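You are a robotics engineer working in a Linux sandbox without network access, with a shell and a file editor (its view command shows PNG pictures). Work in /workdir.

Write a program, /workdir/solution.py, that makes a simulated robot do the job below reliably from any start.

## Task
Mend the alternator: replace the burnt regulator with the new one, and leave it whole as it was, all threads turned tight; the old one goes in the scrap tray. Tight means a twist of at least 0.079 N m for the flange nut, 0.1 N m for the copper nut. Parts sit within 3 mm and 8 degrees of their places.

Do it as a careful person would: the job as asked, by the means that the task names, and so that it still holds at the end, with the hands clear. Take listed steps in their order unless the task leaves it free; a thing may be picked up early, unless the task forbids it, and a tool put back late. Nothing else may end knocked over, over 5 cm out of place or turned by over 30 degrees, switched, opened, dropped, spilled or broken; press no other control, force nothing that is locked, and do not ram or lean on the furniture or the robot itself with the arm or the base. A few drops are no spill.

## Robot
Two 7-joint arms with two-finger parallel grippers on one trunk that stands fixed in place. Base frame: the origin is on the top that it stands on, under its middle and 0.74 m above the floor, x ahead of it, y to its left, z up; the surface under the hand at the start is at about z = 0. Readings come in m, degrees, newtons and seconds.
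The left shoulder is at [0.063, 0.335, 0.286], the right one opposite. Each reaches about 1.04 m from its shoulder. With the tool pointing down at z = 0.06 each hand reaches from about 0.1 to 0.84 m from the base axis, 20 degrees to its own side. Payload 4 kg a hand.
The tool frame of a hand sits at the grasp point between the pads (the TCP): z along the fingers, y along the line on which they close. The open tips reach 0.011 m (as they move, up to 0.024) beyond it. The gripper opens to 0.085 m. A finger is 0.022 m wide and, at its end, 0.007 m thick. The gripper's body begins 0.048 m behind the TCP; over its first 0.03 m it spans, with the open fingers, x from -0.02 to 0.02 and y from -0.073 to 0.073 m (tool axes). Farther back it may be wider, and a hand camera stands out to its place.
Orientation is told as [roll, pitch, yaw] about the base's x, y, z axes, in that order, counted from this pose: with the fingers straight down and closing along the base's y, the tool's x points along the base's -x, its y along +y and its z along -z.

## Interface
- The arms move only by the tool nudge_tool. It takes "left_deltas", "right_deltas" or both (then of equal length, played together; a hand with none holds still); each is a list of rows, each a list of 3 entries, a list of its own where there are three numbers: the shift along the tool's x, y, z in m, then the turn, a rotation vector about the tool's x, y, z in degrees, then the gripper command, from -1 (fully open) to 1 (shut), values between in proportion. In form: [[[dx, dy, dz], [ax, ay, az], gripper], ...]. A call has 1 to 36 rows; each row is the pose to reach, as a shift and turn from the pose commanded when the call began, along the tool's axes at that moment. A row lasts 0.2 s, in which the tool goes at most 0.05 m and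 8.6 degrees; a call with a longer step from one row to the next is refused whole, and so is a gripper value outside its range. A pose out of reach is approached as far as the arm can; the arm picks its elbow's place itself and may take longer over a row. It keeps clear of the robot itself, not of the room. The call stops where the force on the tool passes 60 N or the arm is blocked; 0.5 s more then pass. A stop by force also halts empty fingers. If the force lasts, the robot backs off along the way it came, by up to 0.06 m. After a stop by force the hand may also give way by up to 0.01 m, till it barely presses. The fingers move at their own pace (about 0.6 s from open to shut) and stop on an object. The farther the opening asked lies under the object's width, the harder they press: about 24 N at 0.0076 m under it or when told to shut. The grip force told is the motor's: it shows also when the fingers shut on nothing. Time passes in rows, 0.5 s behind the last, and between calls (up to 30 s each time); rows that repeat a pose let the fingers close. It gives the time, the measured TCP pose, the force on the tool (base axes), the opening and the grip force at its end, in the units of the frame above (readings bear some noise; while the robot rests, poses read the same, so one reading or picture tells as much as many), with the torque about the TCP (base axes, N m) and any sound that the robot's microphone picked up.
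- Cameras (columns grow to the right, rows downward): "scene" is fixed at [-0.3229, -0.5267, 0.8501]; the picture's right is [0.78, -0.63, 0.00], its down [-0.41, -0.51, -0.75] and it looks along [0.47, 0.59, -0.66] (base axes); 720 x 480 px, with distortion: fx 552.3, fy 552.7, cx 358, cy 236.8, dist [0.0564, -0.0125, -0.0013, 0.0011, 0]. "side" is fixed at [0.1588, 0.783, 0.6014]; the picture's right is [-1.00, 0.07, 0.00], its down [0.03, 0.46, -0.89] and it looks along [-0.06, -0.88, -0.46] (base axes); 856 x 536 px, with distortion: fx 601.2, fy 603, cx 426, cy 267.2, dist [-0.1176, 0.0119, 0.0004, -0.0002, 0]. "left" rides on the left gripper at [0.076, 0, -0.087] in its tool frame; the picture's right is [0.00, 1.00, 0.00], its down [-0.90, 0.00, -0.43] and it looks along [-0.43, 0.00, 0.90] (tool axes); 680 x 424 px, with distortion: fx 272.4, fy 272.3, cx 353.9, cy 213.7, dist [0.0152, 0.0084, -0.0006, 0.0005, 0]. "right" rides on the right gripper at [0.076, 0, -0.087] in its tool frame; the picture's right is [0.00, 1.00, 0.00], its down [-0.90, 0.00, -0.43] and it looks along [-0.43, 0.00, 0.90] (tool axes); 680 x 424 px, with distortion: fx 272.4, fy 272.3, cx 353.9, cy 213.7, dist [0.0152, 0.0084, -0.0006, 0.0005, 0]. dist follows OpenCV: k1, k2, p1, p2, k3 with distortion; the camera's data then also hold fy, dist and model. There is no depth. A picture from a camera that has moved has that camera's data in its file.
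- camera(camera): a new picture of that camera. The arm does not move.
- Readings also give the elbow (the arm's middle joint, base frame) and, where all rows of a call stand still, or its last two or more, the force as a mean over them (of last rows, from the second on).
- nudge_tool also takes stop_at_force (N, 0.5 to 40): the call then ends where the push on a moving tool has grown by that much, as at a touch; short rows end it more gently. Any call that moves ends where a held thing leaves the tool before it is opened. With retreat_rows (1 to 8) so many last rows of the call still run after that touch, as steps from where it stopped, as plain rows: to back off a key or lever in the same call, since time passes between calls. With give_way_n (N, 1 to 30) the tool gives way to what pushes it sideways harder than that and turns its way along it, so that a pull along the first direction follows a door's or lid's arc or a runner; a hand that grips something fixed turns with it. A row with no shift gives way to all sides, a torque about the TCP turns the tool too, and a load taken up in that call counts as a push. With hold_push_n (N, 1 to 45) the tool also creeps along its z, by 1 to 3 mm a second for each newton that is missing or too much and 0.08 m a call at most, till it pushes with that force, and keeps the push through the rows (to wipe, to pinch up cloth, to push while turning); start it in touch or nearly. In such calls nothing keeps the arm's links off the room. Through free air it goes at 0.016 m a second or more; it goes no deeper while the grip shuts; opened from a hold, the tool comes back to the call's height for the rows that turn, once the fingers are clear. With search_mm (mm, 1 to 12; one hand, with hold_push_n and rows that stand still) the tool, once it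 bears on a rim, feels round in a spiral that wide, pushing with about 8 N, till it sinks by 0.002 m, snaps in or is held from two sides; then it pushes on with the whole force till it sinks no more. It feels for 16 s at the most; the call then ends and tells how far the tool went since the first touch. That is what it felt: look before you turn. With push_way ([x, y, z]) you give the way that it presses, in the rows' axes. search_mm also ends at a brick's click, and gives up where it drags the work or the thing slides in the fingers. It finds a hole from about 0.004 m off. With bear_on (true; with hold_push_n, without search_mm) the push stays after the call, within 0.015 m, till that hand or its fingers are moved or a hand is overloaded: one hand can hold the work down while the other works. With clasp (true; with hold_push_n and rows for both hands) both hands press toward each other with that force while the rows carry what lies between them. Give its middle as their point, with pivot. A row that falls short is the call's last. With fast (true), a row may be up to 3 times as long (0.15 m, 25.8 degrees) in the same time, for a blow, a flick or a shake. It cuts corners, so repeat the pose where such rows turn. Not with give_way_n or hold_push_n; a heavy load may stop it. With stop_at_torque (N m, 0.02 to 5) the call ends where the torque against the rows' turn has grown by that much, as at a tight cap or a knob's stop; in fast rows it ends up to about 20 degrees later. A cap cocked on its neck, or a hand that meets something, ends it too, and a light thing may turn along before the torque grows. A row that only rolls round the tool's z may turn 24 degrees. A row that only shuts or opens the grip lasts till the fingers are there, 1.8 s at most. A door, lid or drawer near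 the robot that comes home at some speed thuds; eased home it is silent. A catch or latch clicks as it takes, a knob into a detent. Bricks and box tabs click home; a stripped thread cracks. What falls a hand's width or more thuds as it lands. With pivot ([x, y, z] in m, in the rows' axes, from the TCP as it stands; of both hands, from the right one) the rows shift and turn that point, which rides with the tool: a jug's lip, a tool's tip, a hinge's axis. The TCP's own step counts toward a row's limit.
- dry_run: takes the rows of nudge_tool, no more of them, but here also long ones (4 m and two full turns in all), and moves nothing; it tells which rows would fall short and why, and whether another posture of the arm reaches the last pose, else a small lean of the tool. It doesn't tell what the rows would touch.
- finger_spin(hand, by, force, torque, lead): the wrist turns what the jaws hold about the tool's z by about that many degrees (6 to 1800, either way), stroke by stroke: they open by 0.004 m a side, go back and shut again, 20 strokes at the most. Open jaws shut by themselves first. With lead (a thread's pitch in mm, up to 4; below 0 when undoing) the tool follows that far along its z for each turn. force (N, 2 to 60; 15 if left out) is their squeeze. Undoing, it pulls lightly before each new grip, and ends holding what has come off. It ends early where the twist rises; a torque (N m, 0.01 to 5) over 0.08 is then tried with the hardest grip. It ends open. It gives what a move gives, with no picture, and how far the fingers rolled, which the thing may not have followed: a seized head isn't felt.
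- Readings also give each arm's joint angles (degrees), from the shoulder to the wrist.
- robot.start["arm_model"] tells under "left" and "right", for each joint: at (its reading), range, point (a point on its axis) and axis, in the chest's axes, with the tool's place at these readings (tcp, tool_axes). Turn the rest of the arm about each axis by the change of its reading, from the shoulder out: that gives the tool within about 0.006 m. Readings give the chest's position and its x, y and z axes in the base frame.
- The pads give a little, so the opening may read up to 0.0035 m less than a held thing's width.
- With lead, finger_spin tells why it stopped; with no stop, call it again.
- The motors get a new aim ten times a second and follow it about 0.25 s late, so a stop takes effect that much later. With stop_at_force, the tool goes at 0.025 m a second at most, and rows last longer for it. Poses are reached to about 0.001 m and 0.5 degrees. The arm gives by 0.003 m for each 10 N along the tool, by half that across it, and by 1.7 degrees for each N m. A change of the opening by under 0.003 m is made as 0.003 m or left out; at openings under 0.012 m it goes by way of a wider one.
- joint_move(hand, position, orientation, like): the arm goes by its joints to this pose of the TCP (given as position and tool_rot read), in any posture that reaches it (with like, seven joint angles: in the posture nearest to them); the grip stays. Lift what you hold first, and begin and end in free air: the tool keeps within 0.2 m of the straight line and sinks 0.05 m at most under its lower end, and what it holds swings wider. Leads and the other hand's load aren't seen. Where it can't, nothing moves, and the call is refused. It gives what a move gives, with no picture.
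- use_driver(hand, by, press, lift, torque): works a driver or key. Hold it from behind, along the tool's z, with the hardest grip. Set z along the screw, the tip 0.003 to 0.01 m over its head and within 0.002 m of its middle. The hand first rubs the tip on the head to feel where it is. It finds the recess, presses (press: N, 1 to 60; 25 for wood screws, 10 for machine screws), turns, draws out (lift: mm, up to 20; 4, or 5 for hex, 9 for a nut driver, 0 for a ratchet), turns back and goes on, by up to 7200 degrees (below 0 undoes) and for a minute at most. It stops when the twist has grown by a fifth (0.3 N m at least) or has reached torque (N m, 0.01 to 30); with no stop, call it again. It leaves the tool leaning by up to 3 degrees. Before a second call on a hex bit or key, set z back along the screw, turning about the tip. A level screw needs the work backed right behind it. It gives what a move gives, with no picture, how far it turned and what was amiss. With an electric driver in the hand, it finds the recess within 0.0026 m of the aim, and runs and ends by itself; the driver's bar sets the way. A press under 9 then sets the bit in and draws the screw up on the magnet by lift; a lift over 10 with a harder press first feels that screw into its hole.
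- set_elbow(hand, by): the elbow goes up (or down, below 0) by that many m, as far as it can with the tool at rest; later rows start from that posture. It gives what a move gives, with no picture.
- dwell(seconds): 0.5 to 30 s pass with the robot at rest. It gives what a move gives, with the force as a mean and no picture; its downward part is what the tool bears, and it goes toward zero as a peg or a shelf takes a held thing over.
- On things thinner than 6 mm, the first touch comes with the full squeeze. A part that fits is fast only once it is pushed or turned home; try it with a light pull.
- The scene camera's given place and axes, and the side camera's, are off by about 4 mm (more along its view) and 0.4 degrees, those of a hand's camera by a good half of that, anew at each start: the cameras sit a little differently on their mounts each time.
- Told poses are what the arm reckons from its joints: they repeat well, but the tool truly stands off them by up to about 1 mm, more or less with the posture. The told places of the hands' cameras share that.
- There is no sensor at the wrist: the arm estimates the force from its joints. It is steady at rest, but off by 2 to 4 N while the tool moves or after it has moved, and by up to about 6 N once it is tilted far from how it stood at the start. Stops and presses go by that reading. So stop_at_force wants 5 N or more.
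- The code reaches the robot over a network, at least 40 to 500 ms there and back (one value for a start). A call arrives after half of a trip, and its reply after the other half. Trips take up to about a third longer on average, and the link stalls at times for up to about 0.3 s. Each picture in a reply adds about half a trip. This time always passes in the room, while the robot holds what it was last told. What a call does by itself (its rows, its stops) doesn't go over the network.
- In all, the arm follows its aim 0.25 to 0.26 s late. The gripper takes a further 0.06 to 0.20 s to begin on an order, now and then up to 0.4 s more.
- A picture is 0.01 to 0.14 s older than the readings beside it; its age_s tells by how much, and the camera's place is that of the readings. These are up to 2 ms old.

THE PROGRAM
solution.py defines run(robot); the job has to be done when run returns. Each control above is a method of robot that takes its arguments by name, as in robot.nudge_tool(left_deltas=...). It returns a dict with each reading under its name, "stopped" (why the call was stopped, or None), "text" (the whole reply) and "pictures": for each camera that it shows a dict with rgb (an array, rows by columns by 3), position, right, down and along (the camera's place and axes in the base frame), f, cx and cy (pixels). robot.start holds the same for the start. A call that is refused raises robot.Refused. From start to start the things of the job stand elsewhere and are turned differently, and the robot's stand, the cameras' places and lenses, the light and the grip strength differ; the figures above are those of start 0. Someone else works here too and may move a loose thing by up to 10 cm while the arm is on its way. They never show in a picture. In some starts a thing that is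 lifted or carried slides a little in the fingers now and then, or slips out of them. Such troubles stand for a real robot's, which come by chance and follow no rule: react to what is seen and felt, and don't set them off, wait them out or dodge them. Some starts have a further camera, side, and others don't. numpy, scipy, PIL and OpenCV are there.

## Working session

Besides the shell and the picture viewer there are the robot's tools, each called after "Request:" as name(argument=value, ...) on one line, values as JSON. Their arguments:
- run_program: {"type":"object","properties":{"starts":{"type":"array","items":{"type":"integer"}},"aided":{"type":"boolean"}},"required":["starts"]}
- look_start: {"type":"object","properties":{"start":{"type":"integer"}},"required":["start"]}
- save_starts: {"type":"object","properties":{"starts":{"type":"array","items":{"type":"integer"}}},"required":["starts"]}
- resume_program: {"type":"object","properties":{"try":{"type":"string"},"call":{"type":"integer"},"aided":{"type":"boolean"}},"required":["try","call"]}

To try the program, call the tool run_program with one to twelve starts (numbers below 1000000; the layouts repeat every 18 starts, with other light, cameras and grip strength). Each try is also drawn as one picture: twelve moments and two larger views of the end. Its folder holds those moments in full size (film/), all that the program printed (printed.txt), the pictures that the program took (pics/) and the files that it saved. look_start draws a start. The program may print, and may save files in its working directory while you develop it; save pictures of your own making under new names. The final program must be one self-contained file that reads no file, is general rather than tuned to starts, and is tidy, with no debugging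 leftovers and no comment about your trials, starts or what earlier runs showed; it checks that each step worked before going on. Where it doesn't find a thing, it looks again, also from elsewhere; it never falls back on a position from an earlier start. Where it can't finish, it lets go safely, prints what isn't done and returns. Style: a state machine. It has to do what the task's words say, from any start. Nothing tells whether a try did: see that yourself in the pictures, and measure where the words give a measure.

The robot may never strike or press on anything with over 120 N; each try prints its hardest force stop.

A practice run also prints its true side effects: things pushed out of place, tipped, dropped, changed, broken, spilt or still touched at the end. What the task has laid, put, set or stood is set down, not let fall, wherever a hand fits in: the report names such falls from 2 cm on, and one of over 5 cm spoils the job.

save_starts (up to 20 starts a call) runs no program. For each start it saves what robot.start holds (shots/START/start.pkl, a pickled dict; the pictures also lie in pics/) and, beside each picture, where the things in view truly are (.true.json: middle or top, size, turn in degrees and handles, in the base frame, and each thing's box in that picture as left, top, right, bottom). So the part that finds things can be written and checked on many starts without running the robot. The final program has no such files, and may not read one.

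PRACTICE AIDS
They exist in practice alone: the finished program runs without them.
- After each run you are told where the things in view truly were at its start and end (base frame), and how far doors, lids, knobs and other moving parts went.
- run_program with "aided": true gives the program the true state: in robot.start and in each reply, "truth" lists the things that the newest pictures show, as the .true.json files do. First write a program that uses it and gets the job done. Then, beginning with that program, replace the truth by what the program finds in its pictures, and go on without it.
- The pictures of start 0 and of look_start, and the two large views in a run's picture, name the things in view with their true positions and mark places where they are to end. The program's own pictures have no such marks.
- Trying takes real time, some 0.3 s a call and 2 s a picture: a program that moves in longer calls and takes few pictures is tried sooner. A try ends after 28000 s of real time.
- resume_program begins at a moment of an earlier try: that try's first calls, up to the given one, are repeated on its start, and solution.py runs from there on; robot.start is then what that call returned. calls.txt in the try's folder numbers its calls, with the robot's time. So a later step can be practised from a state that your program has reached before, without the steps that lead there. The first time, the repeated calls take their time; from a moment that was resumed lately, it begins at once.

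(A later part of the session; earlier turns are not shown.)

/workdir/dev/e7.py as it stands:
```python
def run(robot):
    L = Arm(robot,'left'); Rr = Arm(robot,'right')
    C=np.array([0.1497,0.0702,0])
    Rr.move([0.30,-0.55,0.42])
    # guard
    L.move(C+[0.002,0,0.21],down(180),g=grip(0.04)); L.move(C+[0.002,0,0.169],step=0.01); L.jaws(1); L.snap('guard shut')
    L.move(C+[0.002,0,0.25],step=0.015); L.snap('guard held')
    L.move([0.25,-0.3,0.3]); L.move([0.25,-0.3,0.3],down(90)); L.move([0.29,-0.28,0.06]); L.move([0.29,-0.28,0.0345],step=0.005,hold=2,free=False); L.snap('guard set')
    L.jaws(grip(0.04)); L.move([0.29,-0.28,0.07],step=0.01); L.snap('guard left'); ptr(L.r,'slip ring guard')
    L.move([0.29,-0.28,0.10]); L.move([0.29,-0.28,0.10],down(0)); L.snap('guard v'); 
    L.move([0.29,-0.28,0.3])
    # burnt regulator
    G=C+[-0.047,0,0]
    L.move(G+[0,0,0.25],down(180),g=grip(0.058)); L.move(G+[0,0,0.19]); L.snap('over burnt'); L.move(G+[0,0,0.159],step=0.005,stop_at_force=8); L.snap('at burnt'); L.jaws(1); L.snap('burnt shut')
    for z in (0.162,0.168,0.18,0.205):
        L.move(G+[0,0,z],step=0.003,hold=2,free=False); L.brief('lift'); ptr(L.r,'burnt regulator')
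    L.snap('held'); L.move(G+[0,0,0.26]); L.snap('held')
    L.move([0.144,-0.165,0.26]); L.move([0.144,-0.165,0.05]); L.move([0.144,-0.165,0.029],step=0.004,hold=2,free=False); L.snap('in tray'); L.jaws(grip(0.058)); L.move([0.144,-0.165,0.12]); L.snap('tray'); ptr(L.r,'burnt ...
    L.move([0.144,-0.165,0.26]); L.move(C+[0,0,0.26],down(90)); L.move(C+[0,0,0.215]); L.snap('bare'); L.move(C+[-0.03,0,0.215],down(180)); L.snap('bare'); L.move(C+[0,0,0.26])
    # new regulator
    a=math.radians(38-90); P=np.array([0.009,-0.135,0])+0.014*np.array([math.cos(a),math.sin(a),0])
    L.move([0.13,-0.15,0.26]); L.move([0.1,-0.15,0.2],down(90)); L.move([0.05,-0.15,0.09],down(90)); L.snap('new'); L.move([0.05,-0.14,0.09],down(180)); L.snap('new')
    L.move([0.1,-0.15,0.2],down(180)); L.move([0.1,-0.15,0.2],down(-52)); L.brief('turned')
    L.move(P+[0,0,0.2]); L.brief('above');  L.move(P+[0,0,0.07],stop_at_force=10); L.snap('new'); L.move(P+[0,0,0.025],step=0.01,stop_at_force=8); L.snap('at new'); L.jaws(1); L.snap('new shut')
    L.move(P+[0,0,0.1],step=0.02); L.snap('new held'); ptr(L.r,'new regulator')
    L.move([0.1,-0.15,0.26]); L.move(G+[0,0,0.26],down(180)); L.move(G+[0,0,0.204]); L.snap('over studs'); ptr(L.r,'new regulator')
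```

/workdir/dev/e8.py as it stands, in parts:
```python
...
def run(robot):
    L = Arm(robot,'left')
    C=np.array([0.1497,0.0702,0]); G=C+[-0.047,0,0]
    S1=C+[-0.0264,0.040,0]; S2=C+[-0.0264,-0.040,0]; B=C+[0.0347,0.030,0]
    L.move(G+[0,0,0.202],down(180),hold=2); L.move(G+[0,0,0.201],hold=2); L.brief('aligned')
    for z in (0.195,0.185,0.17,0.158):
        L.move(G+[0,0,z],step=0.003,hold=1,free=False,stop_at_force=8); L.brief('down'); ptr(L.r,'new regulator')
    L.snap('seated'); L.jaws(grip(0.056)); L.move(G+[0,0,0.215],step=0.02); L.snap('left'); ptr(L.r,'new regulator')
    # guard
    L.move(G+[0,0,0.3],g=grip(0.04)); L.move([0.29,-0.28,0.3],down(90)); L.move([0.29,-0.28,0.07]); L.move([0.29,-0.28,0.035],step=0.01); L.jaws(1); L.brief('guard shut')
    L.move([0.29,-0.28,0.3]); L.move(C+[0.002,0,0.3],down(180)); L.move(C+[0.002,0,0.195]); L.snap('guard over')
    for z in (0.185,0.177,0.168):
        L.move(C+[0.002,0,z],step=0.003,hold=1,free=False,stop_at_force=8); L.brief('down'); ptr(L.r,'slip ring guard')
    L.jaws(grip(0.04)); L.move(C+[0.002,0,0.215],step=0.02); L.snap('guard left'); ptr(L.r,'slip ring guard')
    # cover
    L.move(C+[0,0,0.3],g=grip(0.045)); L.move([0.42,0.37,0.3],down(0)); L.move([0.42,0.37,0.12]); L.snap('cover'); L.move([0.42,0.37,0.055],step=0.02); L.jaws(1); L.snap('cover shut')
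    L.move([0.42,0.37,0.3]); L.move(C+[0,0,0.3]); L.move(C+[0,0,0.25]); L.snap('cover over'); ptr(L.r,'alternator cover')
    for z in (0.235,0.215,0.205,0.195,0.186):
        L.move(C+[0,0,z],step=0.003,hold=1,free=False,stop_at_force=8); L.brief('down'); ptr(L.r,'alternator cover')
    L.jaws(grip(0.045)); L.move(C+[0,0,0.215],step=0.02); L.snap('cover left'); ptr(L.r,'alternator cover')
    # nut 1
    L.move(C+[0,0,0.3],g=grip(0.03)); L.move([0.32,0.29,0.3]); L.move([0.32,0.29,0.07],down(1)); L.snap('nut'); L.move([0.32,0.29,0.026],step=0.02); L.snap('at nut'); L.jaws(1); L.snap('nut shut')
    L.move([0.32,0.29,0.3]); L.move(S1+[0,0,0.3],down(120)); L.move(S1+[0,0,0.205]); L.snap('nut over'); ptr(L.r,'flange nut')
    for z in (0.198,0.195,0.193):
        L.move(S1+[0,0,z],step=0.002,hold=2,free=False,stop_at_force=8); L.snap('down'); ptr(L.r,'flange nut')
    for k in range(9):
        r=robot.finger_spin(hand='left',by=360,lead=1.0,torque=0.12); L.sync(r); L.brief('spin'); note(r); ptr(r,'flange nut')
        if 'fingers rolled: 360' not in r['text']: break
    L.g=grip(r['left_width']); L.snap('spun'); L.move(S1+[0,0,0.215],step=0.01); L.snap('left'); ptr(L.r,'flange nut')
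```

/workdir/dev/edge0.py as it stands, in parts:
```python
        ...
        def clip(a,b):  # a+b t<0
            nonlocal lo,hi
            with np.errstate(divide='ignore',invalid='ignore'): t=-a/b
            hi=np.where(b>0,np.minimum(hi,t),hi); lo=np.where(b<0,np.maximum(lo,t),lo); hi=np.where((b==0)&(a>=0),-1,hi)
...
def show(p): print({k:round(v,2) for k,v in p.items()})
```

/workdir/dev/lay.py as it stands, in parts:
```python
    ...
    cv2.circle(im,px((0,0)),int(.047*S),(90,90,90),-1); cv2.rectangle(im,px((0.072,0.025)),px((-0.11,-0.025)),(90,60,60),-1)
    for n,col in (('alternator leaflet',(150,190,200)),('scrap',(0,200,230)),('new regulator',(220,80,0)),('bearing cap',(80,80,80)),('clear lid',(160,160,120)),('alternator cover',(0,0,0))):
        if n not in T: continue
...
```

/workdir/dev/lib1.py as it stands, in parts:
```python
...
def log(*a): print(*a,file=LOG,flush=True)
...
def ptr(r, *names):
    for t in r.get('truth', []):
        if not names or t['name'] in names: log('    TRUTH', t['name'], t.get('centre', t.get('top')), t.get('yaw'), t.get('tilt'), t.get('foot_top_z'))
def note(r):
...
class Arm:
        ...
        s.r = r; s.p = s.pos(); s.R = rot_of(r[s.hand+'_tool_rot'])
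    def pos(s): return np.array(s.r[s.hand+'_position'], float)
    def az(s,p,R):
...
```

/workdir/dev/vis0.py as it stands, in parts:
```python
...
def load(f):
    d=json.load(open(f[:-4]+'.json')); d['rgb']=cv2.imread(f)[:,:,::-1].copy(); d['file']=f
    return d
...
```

View /workdir/tmp/a.png

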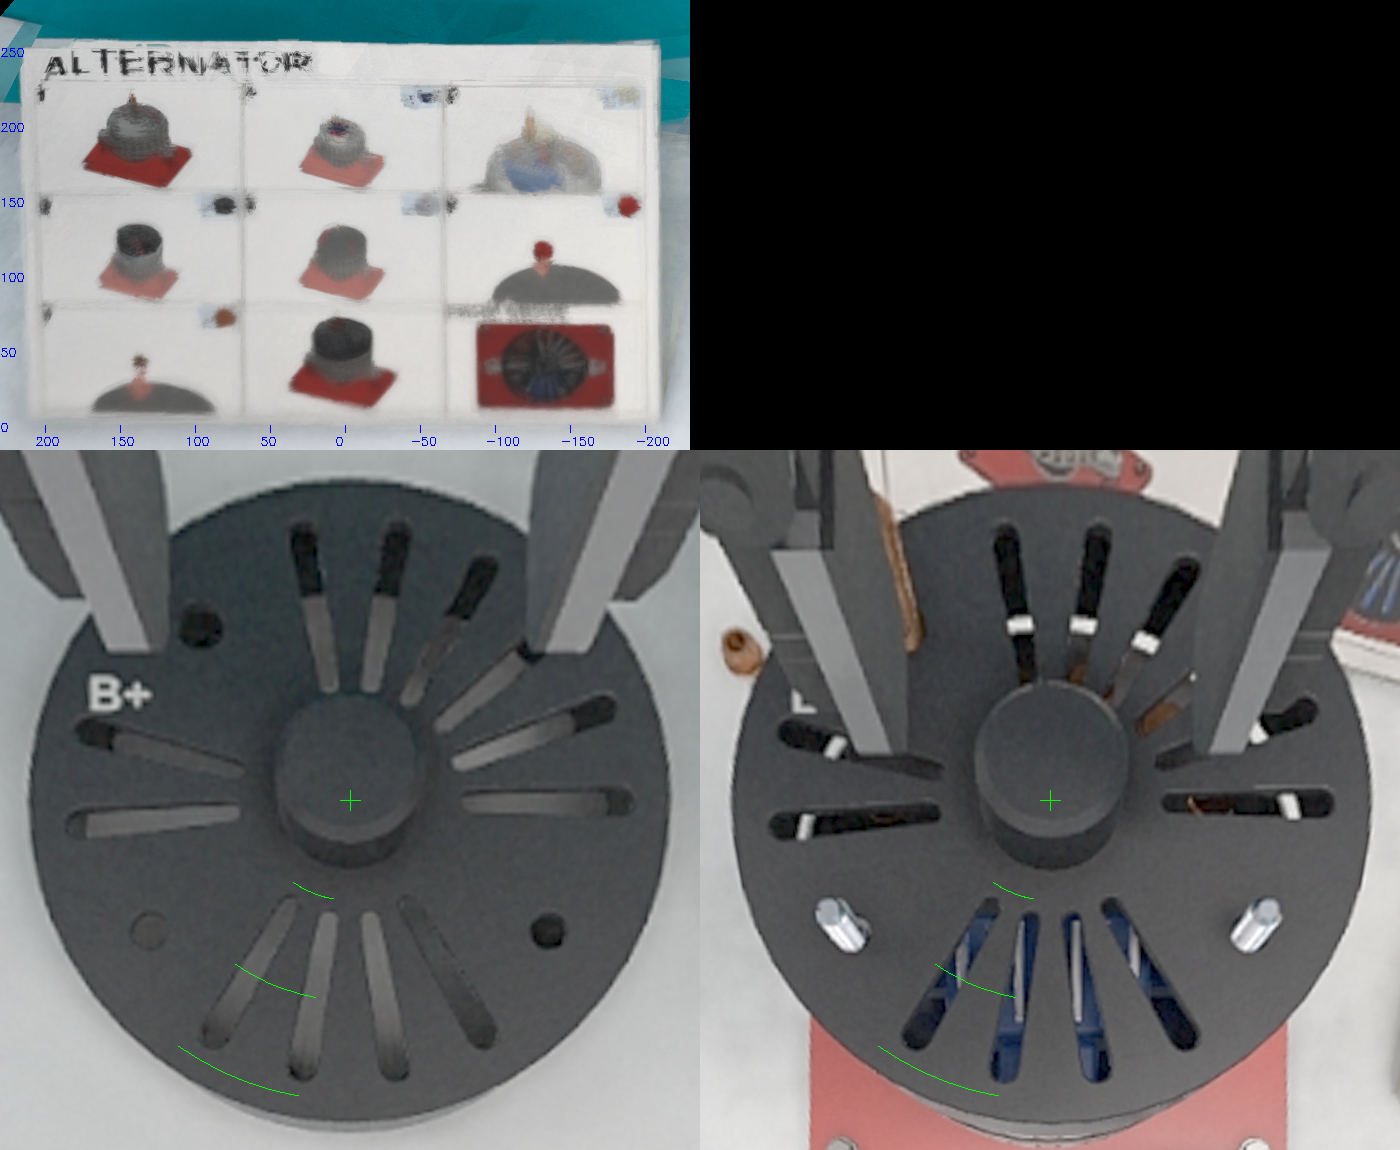

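```bash
mkdir -p /workdir/src && cd /workdir && cat > src/a_geometry.py <<'EOF'
"""Mend the alternator: take it apart, swap the regulator and build it up again.

Lengths are millimetres and angles degrees; poses are 4 x 4 matrices in the base frame.
A hand's frame has its origin at the TCP, z up along the fingers and x toward its camera.
A part's frame has its origin in the part's underside.
"""
import enum
import itertools
import math
from dataclasses import dataclass
from functools import cached_property

import cv2
import numpy as np
from scipy.optimize import least_squares
from scipy.spatial import ConvexHull
from scipy.spatial.transform import Rotation


class Trouble(Exception):
    """A step has not worked."""


class Dropped(Trouble):
    """The fingers have lost what they held."""


# ---------------------------------------------------------------------------- geometry

def wrap(angle):
    return (angle + 180) % 360 - 180


def motion(shift=(0, 0, 0), turn=(0, 0, 0)):
    pose = np.eye(4)
    pose[:3, :3] = Rotation.from_rotvec(turn, degrees=True).as_matrix()
    pose[:3, 3] = shift
    return pose


def frame(x=0, y=0, z=0, yaw=0):
    return motion((x, y, z), (0, 0, yaw))


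def inverse(pose):
    return np.linalg.inv(pose)


def apply(pose, points):
    return np.asarray(points) @ pose[:3, :3].T + pose[:3, 3]


def turn_of(pose):
    return Rotation.from_matrix(pose[:3, :3]).as_rotvec(degrees=True)


def yaw_of(pose):
    return math.degrees(math.atan2(pose[1, 0] - pose[0, 1], pose[0, 0] + pose[1, 1]))


def lean_of(pose):
    return turn_of(pose @ frame(yaw=-yaw_of(pose)))


def raised(pose, by):
    return frame(z=by) @ pose


def at_height(pose, z):
    return raised(pose, z - pose[2, 3])


def apart(one, other):
    """The level distance between two poses."""
    return math.dist(one[:2, 3], other[:2, 3])


def circle(x, y, radius, count, start=0, end=360):
    angles = np.radians(np.linspace(start, end, count, endpoint=end - start < 360))
    return np.c_[x + radius * np.cos(angles), y + radius * np.sin(angles)]


def level(outline, z):
    return np.c_[outline, np.full(len(outline), float(z))]


def lattice(*axes):
    return np.stack(np.meshgrid(*axes, indexing="ij"), -1).reshape(-1, len(axes))


def between(start, end, spacing):
    count = max(1, int(np.linalg.norm(np.subtract(end, start)) / spacing))
    return np.linspace(start, end, 2 * count + 1)[1::2]


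class Solid:
    """A convex body, spanned by its corners."""

    def __init__(self, corners):
        self.corners = np.asarray(corners, float)
        self.hull = ConvexHull(self.corners)
        planes = np.unique(self.hull.equations.round(4) + 0.0, axis=0).astype(np.float32)
        self.normals, self.offsets = planes[:, :3], planes[:, 3]

    def moved(self, pose):
        return Solid(apply(pose, self.corners))

    def gap(self, points):
        """How far the points at least lie outside."""
        return (points @ self.normals.T + self.offsets).max(-1)

    def blocks(self, eye, points, swell=0.0):
        """Whether the body, swollen by so much, stands between the eye and each point."""
        height = (self.normals @ eye + self.offsets - swell).astype(np.float32)
        climb = (points - eye).astype(np.float32) @ self.normals.T
        crossing = -height / np.where(climb == 0, 1e-9, climb)
        enter = np.where(climb < 0, crossing, 0).max(-1)
        leave = np.where(climb >= 0, crossing, 1).min(-1)
        return np.maximum(enter, 0) < np.minimum(leave, 1)

    def skin(self, spacing):
        pairs = {tuple(sorted(pair)) for face in self.hull.simplices
                 for pair in itertools.combinations(face, 2)}
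        lines = [between(self.corners[a], self.corners[b], spacing) for a, b in pairs]
        return np.vstack([self.corners, *lines])


def box(xs, ys, zs):
    return Solid(lattice(xs, ys, zs))


def column(outline, bottom, top):
    return Solid(np.vstack([level(outline, bottom), level(outline, top)]))


class Shape:
    """How a thing looks: the solids that hide things, and the edges that show."""

    def __init__(self, spacing=1.5):
        self.spacing = spacing
        self.solids, self.barrels, self.points, self.tangents = [], [], [], []

    def line(self, *corners):
        for start, end in zip(corners, corners[1:]):
            points, way = between(start, end, self.spacing), np.subtract(end, start)
            self.points.extend(points)
            self.tangents.extend([way / np.linalg.norm(way)] * len(points))
        return self

    def ring(self, x, y, radius, z):
        count = max(16, int(2 * math.pi * radius / self.spacing))
        self.points.extend(level(circle(x, y, radius, count), z))
        self.tangents.extend(level(circle(0, 0, 1, count, 90, 450), 0))
        return self

    def cylinder(self, x, y, radius, bottom, top):
        self.solids.append(column(circle(x, y, radius, 20), bottom, top))
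        self.barrels.append((x, y, radius, bottom, top))
        return self.ring(x, y, radius, bottom).ring(x, y, radius, top)

    def block(self, xs, ys, zs):
        self.solids.append(box(xs, ys, zs))
        outline = lattice(xs, ys)[[0, 1, 3, 2, 0]]
        for corner in outline[:4]:
            self.line((*corner, zs[0]), (*corner, zs[1]))
        return self.line(*level(outline, zs[0])).line(*level(outline, zs[1]))

    def edges(self, eye):
        """Points on the edges that are seen from the eye, and the edges' ways there."""
        sides = Shape(self.spacing)
        for x, y, radius, bottom, top in self.barrels:
            toward = math.degrees(math.atan2(eye[1] - y, eye[0] - x))
            aside = math.degrees(math.acos(min(1, radius / math.dist(eye[:2], (x, y)))))
            for spot in circle(x, y, radius, 2, toward - aside, toward + aside):
                sides.line((*spot, bottom), (*spot, top))
        points = np.array(self.points + sides.points)
        shown = np.ones(len(points), bool)
        for solid in self.solids:
            shown &= ~solid.blocks(eye, points + (0, 0, 0.3), swell=-0.1)
        return points[shown], np.array(self.tangents + sides.tangents)[shown]
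EOF
cat > src/b_things.py <<'EOF'


# ---------------------------------------------------------------------------- the things

STUDS = ((-26.4, 39.9), (-26.4, -39.9))
TERMINAL = (34.6, 30.0)
COVER_SEAT, COVER_TOP, HUB_TOP = 129.0, 161.0, 134.0
COVER_SLOTS = (10, -10, -30, -50, -70, -90, -150, -170, 170, 150, 95, 75)
COVER_LABEL = (21.2, 46.2, 32.0)
TRAY_FLOOR, TRAY_RIM = 4.0, 30.0
LEAFLET_FRONT, LEAFLET_HEIGHT, LEAFLET_SLOPE = -96.5, 265.0, 0.7


def cover_shape(z=0.0):
    shape = Shape(2.5).cylinder(0, 0, 64.3, z, z + 32).cylinder(0, 0, 13.6, z + 32, z + 48)
    for yaw, side in itertools.product(COVER_SLOTS, (-1, 1)):
        shape.line(*apply(frame(yaw=yaw), [(25, 1.9 * side, z + 32), (53, 3.2 * side, z + 32)]))
    return shape


def nut_shape(flange, flats, bore, height, x=0.0, y=0.0, z=0.0, shape=None):
    shape = (shape or Shape(1.0)).ring(x, y, flange / 2, z + 1)
    shape.solids.append(column(circle(x, y, flats / 2, 12), z, z + height))
    return shape.ring(x, y, flats / 2 - 0.1, z + height).ring(x, y, bore / 2, z + height)


def whole_shape():
    """The alternator's top with all parts on it."""
    shape = cover_shape(COVER_SEAT).cylinder(*TERMINAL, 10.5, COVER_TOP, COVER_TOP + 12)
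    for stud in STUDS:
        nut_shape(14, 10, 6, 8.5, *stud, COVER_TOP, shape)
    return nut_shape(17, 13, 8, 9, *TERMINAL, COVER_TOP + 12, shape)


def regulator_shape():
    shape = (Shape().block((-17.6, 8.8), (-21.6, 21.6), (0, 16.3))
             .block((-29.4, -16), (-10.5, 10.5), (2, 13))
             .block((7, 16.5), (-7, 7), (2, 18))
             .block((-5.2, 5.2), (-40, 40), (0, 9)))
    for y in (-40, 40):
        shape.cylinder(0, y, 6.4, 0, 24).ring(0, y, 3.5, 24)
    for y in np.arange(-3, 4) * 5.8:
        shape.block((-15.6, 6.5), (y - 0.7, y + 0.7), (16.3, 21.6))
    return shape


def guard_shape():
    outline = np.vstack([circle(0, 0, 12.4, 16, -112, 112), [(-17.5, 6.2), (-17.5, -6.2)]])
    wall = circle(0, 0, 12.4, 14, -95, 95)
    shape = Shape().line(*level([*outline, outline[0]], 23)).line(*level(wall, 0))
    shape.solids += [column(outline, 21, 23), column(wall, 0, 23)]
    return shape


def tray_shape():
    corners = lattice((-60, 60), (-80, 80))[[0, 1, 3, 2, 0]]
    return Shape(6).line(*level(corners, TRAY_RIM))


def on_leaflet(spots):
    y, z = np.array(spots, float).T
    return np.c_[LEAFLET_FRONT + LEAFLET_SLOPE * z, y, z]


ALTERNATOR_SOLIDS = (box((-76, 76), (-101, 101), (0, 12)), box((-18, 18), (-94, 94), (0, 50)),
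                     column(circle(0, 0, 67, 16), 0, 178),
                     column(circle(*TERMINAL, 11, 8), 0, 188))
TRAY_WALLS = tuple([box((56 * side, 61 * side), (-81, 81), (0, TRAY_RIM)) for side in (-1, 1)]
                   + [box((-61, 61), (76 * side, 81 * side), (0, TRAY_RIM)) for side in (-1, 1)])
TRAY_SOLID = box((-61, 61), (-81, 81), (0, TRAY_RIM))
LEAFLET_SOLID = Solid([(x, y, z) for y in (-211, 211) for x, z in (
    (LEAFLET_FRONT, 0), (LEAFLET_FRONT + LEAFLET_SLOPE * LEAFLET_HEIGHT, LEAFLET_HEIGHT),
    (97, LEAFLET_HEIGHT), (97, 0))])
POST_SOLIDS = (column(circle(0, 0, 50, 12), 0, 75), box((-112, 74), (-28, 28), (65, 105)),
               column(circle(-73, 0, 37, 8), 70, 125),
               Solid(np.vstack([level(circle(4, 0, 25, 8), 100),
                                level(circle(-186, 0, 25, 8), 800)])))


def finger_reach(opening):
    """How far the fingertips stand beyond the TCP."""
    return 24 - 57 + math.sqrt(57 ** 2 - (opening / 2 - 5) ** 2)


def finger_solids(opening):
    tip, solids = -finger_reach(opening), [box((-20, 20), (-22, 22), (48, 90))]
    for side in (-1, 1):
        inner = opening / 2 * side
        solids += [box((-11, 11), (inner, inner + 7.5 * side), (tip, tip + 38)),
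                   box((-11, 11), (inner + 5 * side, inner + 15 * side), (tip + 17, tip + 45)),
                   Solid(np.vstack([
                       lattice((-19, 19), (inner + 4 * side, inner + 30 * side), (tip + 38,)),
                       lattice((-19, 19), (10 * side, 73 * side), (74, 88))]))]
    return solids


WRIST_SOLIDS = (column(circle(0, 0, 43, 10), 88, 330), box((57, 103), (-22, 22), (77, 120)),
                box((30, 93), (-48, 48), (136, 168)), box((-58, -35), (-21, 21), (84, 126)))


# ---------------------------------------------------------------------------- colours

def ramp(values, low, high):
    return np.clip((values - low) / (high - low), 0, 1)


def dark(r, g, b):
    return 1 - ramp(np.maximum(np.maximum(r, g), b), 0.4, 0.55)


def red(r, g, b):
    return ramp((r - np.maximum(g, b)) / (r + 0.1), 0.12, 0.3) * ramp((b - g) / (r + 0.1), -0.2, -0.1)


def yellow(r, g, b):
    return ramp((g - b) / (r + 0.1), 0.2, 0.35)


def blue(r, g, b):
    return ramp((b - np.maximum(r, g)) / (b + 0.1), 0.08, 0.2)


@dataclass
class Pattern:
    """Spots of a thing that have a colour, and spots about it that have not."""
    colour: object
    inside: np.ndarray
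    outside: np.ndarray
    blur: float
    yaws: tuple = (0,)


def cover_pattern(top):
    inside = np.vstack([circle(0, 0, 18, 6), circle(0, 0, 40, 10), circle(0, 0, 58, 20)])
    return Pattern(dark, level(inside, top), level(circle(0, 0, 74, 24), top), 3)


LEAFLET_PATTERN = Pattern(
    red, on_leaflet([(163, 180), (140, 170), (112, 175), (18, 173), (-12, 169), (18, 97), (-12, 93),
                     (152, 96), (124, 91), (24, 32), (2, 23), (-22, 28), (-94, 64), (-94, 22),
                     (-172, 64), (-172, 22)]),
    on_leaflet([(190, 185), (70, 178), (-55, 175), (70, 100), (-55, 100), (190, 100), (70, 28),
                (-62, 35), (-133, 42), (-200, 42), (140, 148), (2, 146), (-133, 90), (140, 65)]),
    3, tuple(range(-60, 61, 4)))
TRAY_PATTERN = Pattern(
    yellow, level(lattice((-48, -24, 0, 24, 48), (-68, -34, 0, 34, 68)), 20),
    level(np.vstack([lattice((-70, 70), range(-70, 71, 28)), lattice(range(-50, 51, 25), (-90, 90))]), 20),
    3, tuple(range(-90, 90, 6)))
REGULATOR_PATTERN = Pattern(
    blue, np.vstack([level(lattice((-15, -4, 7), (-19, -9, 0, 9, 19)), 14),
                     level(lattice((-26, -21), (-7, 0, 7)), 12), [(12, 0, 16)],
                     level(lattice((-2, 2), (-31, -26, 26, 31)), 8)]),
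    level([(-35, 0), (22, 0), *lattice((-25, 15), (-17, 17)), *lattice((-14, 12), (-30, 30)),
           (0, -50), (0, 50)], 8),
    1, tuple(range(-180, 180, 10)))
EOF
cat > src/c_vision.py <<'EOF'


# ---------------------------------------------------------------------------- vision

class Picture:
    """A picture from a hand's camera, with its colours taken relative to the table's white."""

    def __init__(self, data, arm):
        self.arm, self.hand, self.opening = arm, arm.pose.copy(), arm.opening
        axes = np.array([data["right"], data["down"], data["along"]], float).T
        self.told = motion(1000 * np.array(data["position"], float),
                           Rotation.from_matrix(axes).as_rotvec(degrees=True))
        self.focus = np.array([data["f"], data.get("fy", data["f"])])
        self.centre = np.array([data["cx"], data["cy"]])
        self.distortion = np.array(data.get("dist", np.zeros(5)), float)
        rgb = np.asarray(data["rgb"], np.float32)[..., :3]
        some = rgb[::4, ::4].reshape(-1, 3)
        grey = some[some.min(1) >= 0.7 * some.max(1)]
        white = np.median(grey[grey.sum(1) >= np.percentile(grey.sum(1), 65)], axis=0)
        self.tone = cv2.GaussianBlur(rgb / white, (0, 0), 0.6)
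        self.size = np.array(rgb.shape[1::-1])

    @property
    def camera(self):
        return self.told @ self.arm.mount_error

    @property
    def eye(self):
        return self.camera[:3, 3]

    def project(self, points, camera=None):
        x, y, z = np.moveaxis(apply(inverse(self.camera if camera is None else camera), points), -1, 0)
        x, y = x / np.maximum(z, 1e-3), y / np.maximum(z, 1e-3)
        k1, k2, p1, p2, k3 = self.distortion
        r2 = np.minimum(x * x + y * y, 3)
        scale = 1 + r2 * (k1 + r2 * (k2 + r2 * k3)) + 2 * np.clip(p1 * y + p2 * x, -0.1, 0.1)
        return np.stack([x * scale + p2 * r2, y * scale + p1 * r2], -1) * self.focus + self.centre

    def sight_lines(self, pixels):
        flat = ((pixels - self.centre) / self.focus).reshape(-1, 1, 2)
        flat = cv2.undistortPoints(flat, np.eye(3), self.distortion).reshape(-1, 2)
        return level(flat, 1) @ self.camera[:3, :3].T

    def clear(self, screens=(), margin=2):
        """The pixels that show neither the fingers nor any of these solids."""
        covered = np.zeros(self.size[::-1], np.uint8)
        if screens:
            columns, rows = (np.arange(1, size, 3) for size in self.size)
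            ends = self.eye + 3000 * self.sight_lines(lattice(rows, columns)[:, ::-1])
            hit = np.any([solid.blocks(self.eye, ends, swell=2) for solid in screens], axis=0)
            covered = cv2.resize(hit.reshape(len(rows), -1).astype(np.uint8), tuple(self.size),
                                 interpolation=cv2.INTER_NEAREST)
        for solid in finger_solids(self.opening):
            corners = self.project(apply(self.hand, solid.corners)).round().astype(np.int32)
            cv2.fillConvexPoly(covered, cv2.convexHull(corners), 1)
        covered[[0, -1]] = covered[:, [0, -1]] = 1
        return cv2.dilate(covered, np.ones((2 * margin + 1,) * 2, np.uint8)) == 0

    def at(self, image, pixels):
        columns, rows = np.moveaxis(np.clip(pixels + 0.5, 0, self.size - 1).astype(int), -1, 0)
        return image[rows, columns]

    def colour(self, test, blur):
        return cv2.GaussianBlur(test(*np.moveaxis(self.tone, -1, 0)), (0, 0), blur)

    def nearest_edges(self, pixels, normals, reach):
        """How far along each normal the nearest strong edge lies, and how distinct it is."""
        steps = np.arange(-reach - 1, reach + 1.01, 0.25)
        across = pixels[:, None] + steps[:, None] * normals[:, None]
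        along = normals[:, None, ::-1] * (1, -1)
        profile = sum(cv2.remap(self.tone, (across + side * along).astype(np.float32), None,
                                cv2.INTER_CUBIC) for side in (-1, 0, 1)) / 3
        slope = np.linalg.norm(profile[:, 4:] - profile[:, :-4], axis=2)
        slope /= np.sqrt(profile.mean((1, 2)) + 0.02)[:, None]
        before, here, after, steps = slope[:, :-2], slope[:, 1:-1], slope[:, 2:], steps[3:-3]
        peaks = (here >= before) & (here > after)
        best = np.arange(len(pixels)), (peaks * here * np.exp(-(steps / reach) ** 2)).argmax(1)
        bend = np.minimum(before[best] - 2 * here[best] + after[best], -1e-6)
        shift = np.clip(0.5 * (before[best] - after[best]) / bend, -1, 1)
        return steps[best[1]] + 0.25 * shift, peaks[best] * ramp(here[best], 0.02, 0.1)


def find_pattern(pictures, pattern, xs, ys, screens=(), z=0.0, yaws=None):
    """The pose among those given at which the pattern agrees best, and how well (0 to 1)."""
    spots, places = np.vstack([pattern.inside, pattern.outside]), level(lattice(xs, ys), z)
    layers = []
    for picture in pictures:
        clear = picture.clear(screens, margin=4)
        layers.append((picture, np.dstack([picture.colour(pattern.colour, pattern.blur) * clear, clear])))
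    best = (-1, None)
    for yaw in pattern.yaws if yaws is None else yaws:
        points = places[:, None] + apply(frame(yaw=yaw), spots)
        sums = sum(picture.at(layer, picture.project(points)) for picture, layer in layers)
        share = sums[..., 0] / np.maximum(sums[..., 1], 1)
        score = share[:, :len(pattern.inside)].mean(1) - share[:, len(pattern.inside):].mean(1)
        if score.max() > best[0]:
            best = (score.max(), frame(*places[score.argmax()], yaw))
    return best[1], best[0]


def search(pictures, pattern, area, step, screens=(), z=0.0):
    """Looks for a pattern over an area (x from, x to, y from, y to), first coarsely, then finely."""
    pose, _ = find_pattern(pictures, pattern, np.arange(*area[:2], step), np.arange(*area[2:], step),
                           screens, z)
    near = np.linspace(-1.5, 1.5, 13)
    yaws = yaw_of(pose) + near * (pattern.yaws[1] - pattern.yaws[0]) if len(pattern.yaws) > 1 else None
    return find_pattern(pictures, pattern, pose[0, 3] + step * near, pose[1, 3] + step * near,
                        screens, z, yaws)


def shown_edges(picture, shape, pose, clear):
    """The shape's edge points that the picture shows, their pixels and the normals there."""
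    points, tangents = shape.edges(apply(inverse(pose), picture.eye))
    pixels = picture.project(apply(pose, points))
    way = picture.project(apply(pose, points + tangents)) - pixels
    length = np.linalg.norm(way, axis=1)
    shown = picture.at(clear, pixels) & (length > 0.2)
    return points[shown], pixels[shown], way[shown, ::-1] * (1, -1) / length[shown, None]


def fit_edges(pictures, shape, pose, slack, reaches=(4, 3, 2, 1.5), screens=(), calibrate=False):
    """Moves a shape until its edges lie on those of the pictures.

    slack tells how uncertain the pose is along and about each of its own axes. With calibrate,
    the camera's place on the hand is mended too. Gives the pose and the share of edges found.
    """
    arm, guess = pictures[0].arm, pose
    slack = np.r_[slack, (3, 3, 3, 0.4, 0.4, 0.4) if calibrate else np.zeros(6)]
    free, values, share = slack > 0, np.zeros(12), 0.0
    first_error = arm.mount_error
    clears = [picture.clear(screens) for picture in pictures]

    def unpack(scaled):
        values[free] = scaled * slack[free]
        return guess @ motion(values[:3], values[3:6]), first_error @ motion(values[6:9], values[9:])

    def misfit(scaled, marks):
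        trial, error = unpack(scaled)
        return np.concatenate([0.5 * scaled] + [
            ((picture.project(apply(trial, points), picture.told @ error) - pixels) * normals).sum(1) * weights
            for picture, points, pixels, normals, weights in marks])

    scaled = np.zeros(free.sum())
    for reach in reaches:
        marks = []
        for picture, clear in zip(pictures, clears):
            points, pixels, normals = shown_edges(picture, shape, pose, clear)
            if len(points) >= 12:
                offsets, weights = picture.nearest_edges(pixels, normals, reach)
                marks.append((picture, points, pixels + offsets[:, None] * normals, normals, weights))
        if not marks:
            return pose, 0.0
        scaled = least_squares(misfit, scaled, args=(marks,), loss="cauchy",
                               f_scale=max(0.35, reach / 4), max_nfev=8).x
        weights = np.concatenate([mark[4] for mark in marks])
        share = np.mean((weights > 0.25) & (np.abs(misfit(scaled, marks)[len(scaled):]) < 0.9 * weights))
        pose, arm.mount_error = unpack(scaled)
    return pose, float(share)


def bare_table(pictures, cells, screens):
    """Which cells of the table are seen with nothing on them."""
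    seen, marked = np.zeros(len(cells), bool), np.zeros(len(cells), bool)
    for picture in pictures:
        tone = cv2.GaussianBlur(picture.tone, (0, 0), 1.0)
        bright = tone.mean(2)
        slope = np.hypot(*np.gradient(bright)) / (bright + 0.1)
        plain = (slope < 0.035) & (bright > 0.3) & (np.ptp(tone, axis=2) < 0.4 * bright)
        pixels = picture.project(cells)
        shown = picture.at(picture.clear(screens, margin=6), pixels)
        seen |= shown
        marked |= shown & ~picture.at(cv2.erode(plain.astype(np.uint8), np.ones((3, 3))) > 0, pixels)
    return seen & ~marked
EOF
cat > dev/h.py <<'EOF'
import json,glob,os,sys,time
for f in sorted(glob.glob('/workdir/src/[a-z]_*.py')): exec(compile(open(f).read(),f,'exec'))
np.set_printoptions(precision=2,suppress=True,linewidth=160)
class FakeArm:
    def __init__(s): s.mount_error=np.eye(4)
def rd(f):
    d=json.load(open(f[:-4]+'.json')); d['rgb']=cv2.imread(f)[:,:,::-1].copy(); return d
def pic(f,arm,hand,opening):
    arm.pose=hand; arm.opening=opening; p=Picture(rd(f),arm); p.file=f; return p
def handpose(p,rpy): return motion(1000*np.array(p),Rotation.from_euler('xyz',rpy,degrees=True).as_rotvec(degrees=True))@frame(yaw=180)
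def oldpics(run,arm):
    import re
    L=[l for l in open(run+'/log.txt') if ' p=[' in l]; fs=sorted(glob.glob(run+'/pics/*_left.png'))[1:]
    out=[]
    for l,f in zip(L,fs):
        m=re.search(r'p=(\[.*?\]).*rot=(\[.*?\]).* w=(\S+)',l); out.append(pic(f,arm,handpose(eval(m[1]),eval(m[2])),1000*float(m[3])))
    return out
def bgr(p,g=0.8): return (np.clip(p.tone*0.8,0,1)**g*255).astype(np.uint8)[...,::-1].copy()
def overlay(p,shape,pose,half=60,sc=4,txt='',size=None):
    P,uv,n=shown_edges(p,shape,pose,p.clear()); c=np.round(p.project(apply(pose,[np.mean(shape.points,0)]))[0])
    M=np.array([[sc,0,sc*(half-c[0])],[0,sc,sc*(half-c[1])]],float)
    im=cv2.warpAffine(bgr(p),M,(int(2*half*sc),)*2,flags=cv2.INTER_CUBIC)
    for u in uv@M[:,:2].T+M[:,2]: cv2.circle(im,(int(round(u[0])),int(round(u[1]))),1 if sc>2 else 0,(0,255,0),-1)
    cv2.putText(im,txt,(3,12),0,.4,(0,255,255)); return im
def grid(ims,cols,out='tmp/a.png'):
    h=max(i.shape[0] for i in ims); w=max(i.shape[1] for i in ims); M=np.zeros(((len(ims)+cols-1)//cols*h,cols*w,3),np.uint8)
    for k,i in enumerate(ims): M[k//cols*h:k//cols*h+i.shape[0],k%cols*w:k%cols*w+i.shape[1]]=i
    cv2.imwrite(out,M)
def tpose(t):
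    c=1000*np.array(t.get('centre',t.get('top'))); dx={'new regulator':6.4,'burnt regulator':6.4,'slip ring guard':2.5}.get(t['name'],0)
    return frame(c[0],c[1],1000*t.get('foot_top_z',[0])[0],t['yaw']+90)@frame(dx)
def err(a,b,m=360): return np.r_[(a-b)[:3,3],(yaw_of(a)-yaw_of(b)+m/2)%m-m/2].round(1)
EOF
cat > dev/t1.py <<'EOF'
exec(open('/workdir/dev/h.py').read())
ims=[];ov=[]
for run in sorted(glob.glob('runs/013_*')):
    arm=FakeArm(); P=oldpics(run,arm); T=json.load(open(run+'/truth.json')); S=P[:4]; t0=time.time()
    alt,q=search(S,cover_pattern(161),(50,500,-350,350),8,POST_SOLIDS); o=[run[-2:],'alt',err(alt,tpose(T['alternator cover']))[:2],round(float(q),2)]
    alt,q=fit_edges(P[4:],whole_shape(),alt,(5,5,1,0,0,3),reaches=(10,7,5,3,2,1.5,1.5),calibrate=True); o+=[err(alt,tpose(T['alternator cover'])@frame(z=-129)),round(q,2),arm.mount_error[:3,3].round(1),turn_of(arm.mount_error)]
    print(*o); ov.append(overlay(P[5],whole_shape(),alt,125,1.6,run[-2:]))
    alt=at_height(alt,0); sc=[s.moved(alt) for s in ALTERNATOR_SOLIDS]+list(POST_SOLIDS)
    lf,q=search(S,LEAFLET_PATTERN,(250,600,-350,400),10); o=['   leaf',err(lf,tpose(T['alternator leaflet'])),round(float(q),2)]; sc.append(LEAFLET_SOLID.moved(lf))
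    tr,q=search(S,TRAY_PATTERN,(-50,520,-380,380),10,sc); o+=['tray',err(tr,tpose(T['scrap']),180),round(float(q),2)]; sc.append(TRAY_SOLID.moved(tr))
    rg,q=search(S,REGULATOR_PATTERN,(-50,520,-380,380),6,sc); o+=['reg',err(rg,tpose(T['new regulator'])),round(float(q),2),round(time.time()-t0)]
    print(*o)
    xs,ys=np.arange(550,-60,-4),np.arange(450,-450,-4); b=bare_table(S,level(lattice(xs,ys),0),sc).reshape(len(xs),-1)
    ims.append(cv2.resize(np.dstack([b*255]*3).astype(np.uint8),None,fx=1.8,fy=1.8,interpolation=0))
im=bgr(P[5]); im[~P[5].clear(sc[4:],0)]//=np.array([1,2,1],np.uint8); ims.append(cv2.resize(im,None,fx=.6,fy=.6))
grid(ims,4); grid(ov,4,'tmp/b.png')
EOF
python3 dev/t1.py
```

```text
18 alt [2. 0.] 0.72 [-0.  -0.8 -0.2 -0.1] 0.87 [ 1.3 -0.2  3.7] [-0.06  0.14  0.08]
   leaf [-8.  4.  0.  1.] 0.56 tray [-1.5  1.   0.  -0.5] 0.95 reg [ 0.4  0.5  0.  -3. ] 0.81 9
19 alt [0. 2.] 0.75 [-0.1  1.2  0.5 -1.2] 0.87 [-0.7 -1.3  3. ] [ 0.05 -0.12  0.99]
   leaf [-5.5 -2.5  0.   1. ] 0.68 tray [ 0.  3.  0. -1.] 0.93 reg [ 0.4  4.3  0.  -0.5] 0.73 9
20 alt [4. 0.] 0.75 [-0.5 -0.8 -0.  24. ] 0.87 [-24.    2.    2.4] [ -0.11  10.58 -21.8 ]
   leaf [-168.  -58.    0.  -53.] 0.17 tray [  6.5 -88.    0.   25. ] 0.53 reg [-26.2 -50.9   0.   23. ] 0.5 9
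21 alt [ 0. -4.] 0.72 [-1.1  0.8 75.4  0.2] 0.69 [ -0.7  31.5 -71. ] [-0.77  0.17 -0.06]
   leaf [-197.  -75.    0.  -68.] 0.29 tray [ 38.  -56.5   0.   41.5] 0.31 reg [-22.3  13.3   0.   -2.5] 0.64 9
22 alt [ 2. -2.] 0.75 [ 0.1  1.   0.4 -0. ] 0.88 [-0.4  2.2  1.5] [ 0.22  0.05 -0.08]
   leaf [-10.   3.   0.   2.] 0.54 tray [-1.   2.5  0.   0. ] 0.93 reg [ 1.9 -1.5  0.   4.5] 0.79 9
23 alt [ 2. -2.] 0.67 [0.4 0.7 0.2 0.1] 0.84 [ 1.1 -0.8  1.8] [-0.04 -0.01 -0.09]
   leaf [-5.  3.  0.  1.] 0.63 tray [ 2.5  1.5  0.  -0.5] 0.94 reg [ 2.  -0.2  0.   1. ] 0.78 9
24 alt [ 4. -2.] 0.68 [ 0.3  0.9 -0.  -0.3] 0.86 [ 3.  -0.9  6.4] [-0.2   0.14  0.16]
   leaf [-7.  3.  0.  1.] 0.59 tray [ 0.  2.  0. -1.] 0.95 reg [ 0.5  3.2  0.  -1. ] 0.87 9
25 alt [2. 2.] 0.74 [ 1.   0.1 20.2 -0.5] 0.86 [  1.2   6.1 -19.1] [ 0.14 -0.06  0.14]
   leaf [-0.5  8.   0.   0. ] 0.48 tray [ 0.5  5.   0.  -1. ] 0.8 reg [-6.9  3.   0.   0.5] 0.72 11
26 alt [6. 0.] 0.73 [ 1.3 -0.6 -0.3 -0.1] 0.85 [ 1.5 -3.2 -0.3] [-0.39  0.15  0.07]
   leaf [-5.   3.5  0.   1. ] 0.68 tray [3.  2.5 0.  0.5] 0.94 reg [1.2 1.  0.  1. ] 0.76 10
33 alt [ 2. -2.] 0.73 [-1.3  0.6 -0.3  0.1] 0.85 [ 0.3 -0.5 -3.2] [-0.34  0.41  0.07]
   leaf [-10.5   5.    0.    2. ] 0.51 tray [-1.5  2.   0.  -1. ] 0.95 reg [-2.2  1.7  0.   1.5] 0.78 9
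34 alt [0. 0.] 0.67 [-0.3 -0.2 -0.5 -0.3] 0.89 [ 0.7 -0.3 -3.5] [-0.08 -0.07  0.07]
   leaf [-9.  -1.5  0.   1. ] 0.65 tray [-1.  -0.5  0.   0. ] 0.95 reg [-0.3 -1.3  0.   1. ] 0.81 9
35 alt [0. 0.] 0.66 [-0.6  1.1  0.  -0.1] 0.89 [-1.8  0.2 -0.5] [0.11 0.   0.36]
   leaf [-7.5 -1.5  0.   1. ] 0.67 tray [-1.   3.   0.   0.5] 0.94 reg [-0.4  0.5  0.   3. ] 0.84 9
```

```bash
cd /workdir && python3 - <<'EOF'
s=open('src/c_vision.py').read()
old=s[s.index('    def misfit(scaled, marks):'):s.index('def bare_table')]
new='''    def misses(scaled, marks):
        trial, error = unpack(scaled)
        return np.concatenate([
            ((picture.project(apply(trial, points), picture.told @ error) - pixels) * normals).sum(1)
            for picture, points, pixels, normals in marks])

    def costs(scaled, marks, weights, scale):
        miss = misses(scaled, marks) / scale
        tamed = scale * np.sign(miss) * np.sqrt(np.log1p(miss * miss))
        return np.r_[weights * tamed, 0.1 * math.sqrt(len(miss) / len(marks)) * scaled]

    scaled = np.zeros(free.sum())
    for reach in reaches:
        marks, weights = [], []
        for picture, clear in zip(pictures, clears):
            points, pixels, normals = shown_edges(picture, shape, pose, clear)
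            if len(points) >= 12:
                offsets, distinct = picture.nearest_edges(pixels, normals, reach)
                marks.append((picture, points, pixels + offsets[:, None] * normals, normals))
                weights.extend(distinct)
        if not marks:
            return pose, 0.0
        weights = np.array(weights)
        scaled = least_squares(costs, scaled, args=(marks, weights, max(0.35, reach / 4)), max_nfev=8).x
        share = np.mean((weights > 0.25) & (np.abs(misses(scaled, marks)) < 0.9))
        pose, arm.mount_error = unpack(scaled)
    return pose, float(share)


'''
open('src/c_vision.py','w').write(s.replace(old,new))
EOF
cat > dev/t2.py <<'EOF'
exec(open('/workdir/dev/h.py').read())
ims=[]
for run in sorted(glob.glob('runs/013_*')):
    arm=FakeArm(); P=oldpics(run,arm); T=json.load(open(run+'/truth.json')); S=P[:4]
    t=tpose(T['alternator cover'])@frame(z=-129)
    alt,q=fit_edges(P[4:]+[P[0],P[3]],whole_shape(),t@frame(2,-2),(5,5,0,0,0,3),reaches=(10,7,5,3,2,1.5,1.5),calibrate=True)
    p=P[5]; dh=(inverse(p.hand)@p.camera)[:3,3]-(inverse(p.hand)@p.told)[:3,3]
    print(run[-2:],err(alt,t),round(q,2),dh.round(1),turn_of(arm.mount_error),(inverse(p.hand)@p.told)[:3,3],[err(fit_edges([p],whole_shape(),alt,(3,3,0,0,0,3))[0],alt)[[0,1,3]] for p in P[4:]])
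    # rectify the plane x=11 of the hand
    row=[]
    for side in (1,-1):
        Y,Z=np.meshgrid(side*(p.opening/2+np.linspace(-8,14,220)),np.linspace(-18,12,300)); uv=p.project(apply(p.hand,np.stack([0*Y+11,Y,Z],-1))).astype(np.float32)
        row.append(cv2.remap(np.mean([k.tone for k in P],0).astype(np.float32),uv,None,cv2.INTER_CUBIC))
    im=(np.clip(np.hstack(row),0,1)**.55*255).astype(np.uint8)[...,::-1].copy()
    for o in (0,220):
        for x in (80,155): cv2.line(im,(o+x,0),(o+x,40),(0,255,0)); cv2.line(im,(o+x,260),(o+x,300),(0,255,0))
        y=int((18-finger_reach(p.opening))*10); cv2.line(im,(o,y),(o+50,y),(0,255,0))
    ims.append(im)
grid(ims,3)
EOF
python3 dev/t2.py
```

```text
18 [-0.  -0.8  0.  -0.1] 0.88 [-1.1 -1.4 -3.5] [-0.18  0.1   0.02] [75.34  0.53 87.  ] [array([ 0.,  0., -0.]), array([ 0.1,  0. , -0. ]), array([-0.1, -0.1,  0. ]), array([-0.1,  0. ,  0. ])]
19 [-0.1  1.2  0.  -0.1] 0.87 [-0.1  1.7 -3.9] [0.04 0.32 0.04] [75.88 -1.01 87.3 ] [array([0. , 0.1, 0. ]), array([-0.1,  0. , -0.1]), array([ 0., -0.,  0.]), array([ 0. , -0.1,  0. ])]
20 [-0.3 -0.5  0.  -0.1] 0.86 [ 1.7 -2.  -1.2] [-0.03  0.06 -0.09] [75.81  0.74 87.47] [array([0.2, 0.1, 0. ]), array([-0.2,  0.1, -0.1]), array([ 0., -0.,  0.]), array([ 0. , -0.2,  0. ])]
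21 [-0.9  0.8  0.  -0.3] 0.76 [ 1.  -0.6  2.6] [-0.43 -0.31  0.27] [75.69 -1.14 87.2 ] [array([0. , 0.2, 0. ]), array([-0.1,  0.3,  0.1]), array([ 0.2, -0.1, -0. ]), array([-0.3, -1.1,  0.2])]
22 [0.1 1.  0.  0. ] 0.88 [-2.5  0.6 -0.9] [ 0.15  0.11 -0.08] [76.05 -0.7  87.2 ] [array([-0.1,  0.1, -0. ]), array([-0.,  0.,  0.]), array([ 0.1, -0. , -0. ]), array([-0., -0., -0.])]
23 [ 0.4  0.7  0.  -0.2] 0.84 [ 0.1 -1.  -2.2] [-0.11  0.01  0.14] [75.14 -0.79 86.7 ] [array([-0.2,  0.1, -0. ]), array([ 0.1, -0. , -0.1]), array([ 0. , -0.1,  0. ]), array([-0. ,  0.1,  0.2])]
24 [ 0.3  0.9  0.  -0.1] 0.87 [-2.1 -3.  -6. ] [-0.12  0.14 -0.1 ] [75.37 -0.79 87.17] [array([ 0.2, -0.1, -0. ]), array([-0.1,  0.1,  0. ]), array([0., 0., 0.]), array([-0. , -0.1,  0. ])]
25 [1.1 0.1 0.  0.1] 0.85 [ 2.3 -0.4  0. ] [ 0.31  0.24 -0.47] [74.84 -0.19 87.66] [array([ 0.1,  0. , -0.1]), array([0.1, 0. , 0. ]), array([-0.1, -0.1, -0. ]), array([-0.1,  0.1,  0. ])]
26 [ 1.3 -0.6  0.   0.1] 0.84 [ 2.3 -1.  -0.3] [-0.12  0.34 -0.15] [75.18  0.34 87.17] [array([ 0.1, -0.2,  0. ]), array([ 0., -0., -0.]), array([-0.1,  0.1, -0. ]), array([-0.,  0.,  0.])]
33 [-1.2  0.6  0.  -0. ] 0.85 [ 1.6 -0.7  3.1] [-0.25  0.26  0.15] [76.58 -0.17 86.93] [array([ 0.1, -0. ,  0. ]), array([-0.1,  0. , -0.1]), array([-0.,  0., -0.]), array([-0. , -0.1,  0.1])]
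34 [-0.3 -0.1  0.  -0.2] 0.89 [ 2.1 -0.9  3.3] [-0.23 -0.11 -0.05] [75.11  1.1  87.17] [array([-0. ,  0.1, -0. ]), array([ 0. , -0.1, -0. ]), array([-0., -0.,  0.]), array([0.1, 0. , 0. ])]
35 [-0.5  1.   0.  -0.1] 0.89 [-0.2  1.8  0.6] [0.18 0.02 0.31] [76.53 -0.3  87.07] [array([-0., -0., -0.]), array([-0. , -0.1, -0.1]), array([-0. ,  0.1,  0. ]), array([ 0.1, -0. ,  0. ])]
```

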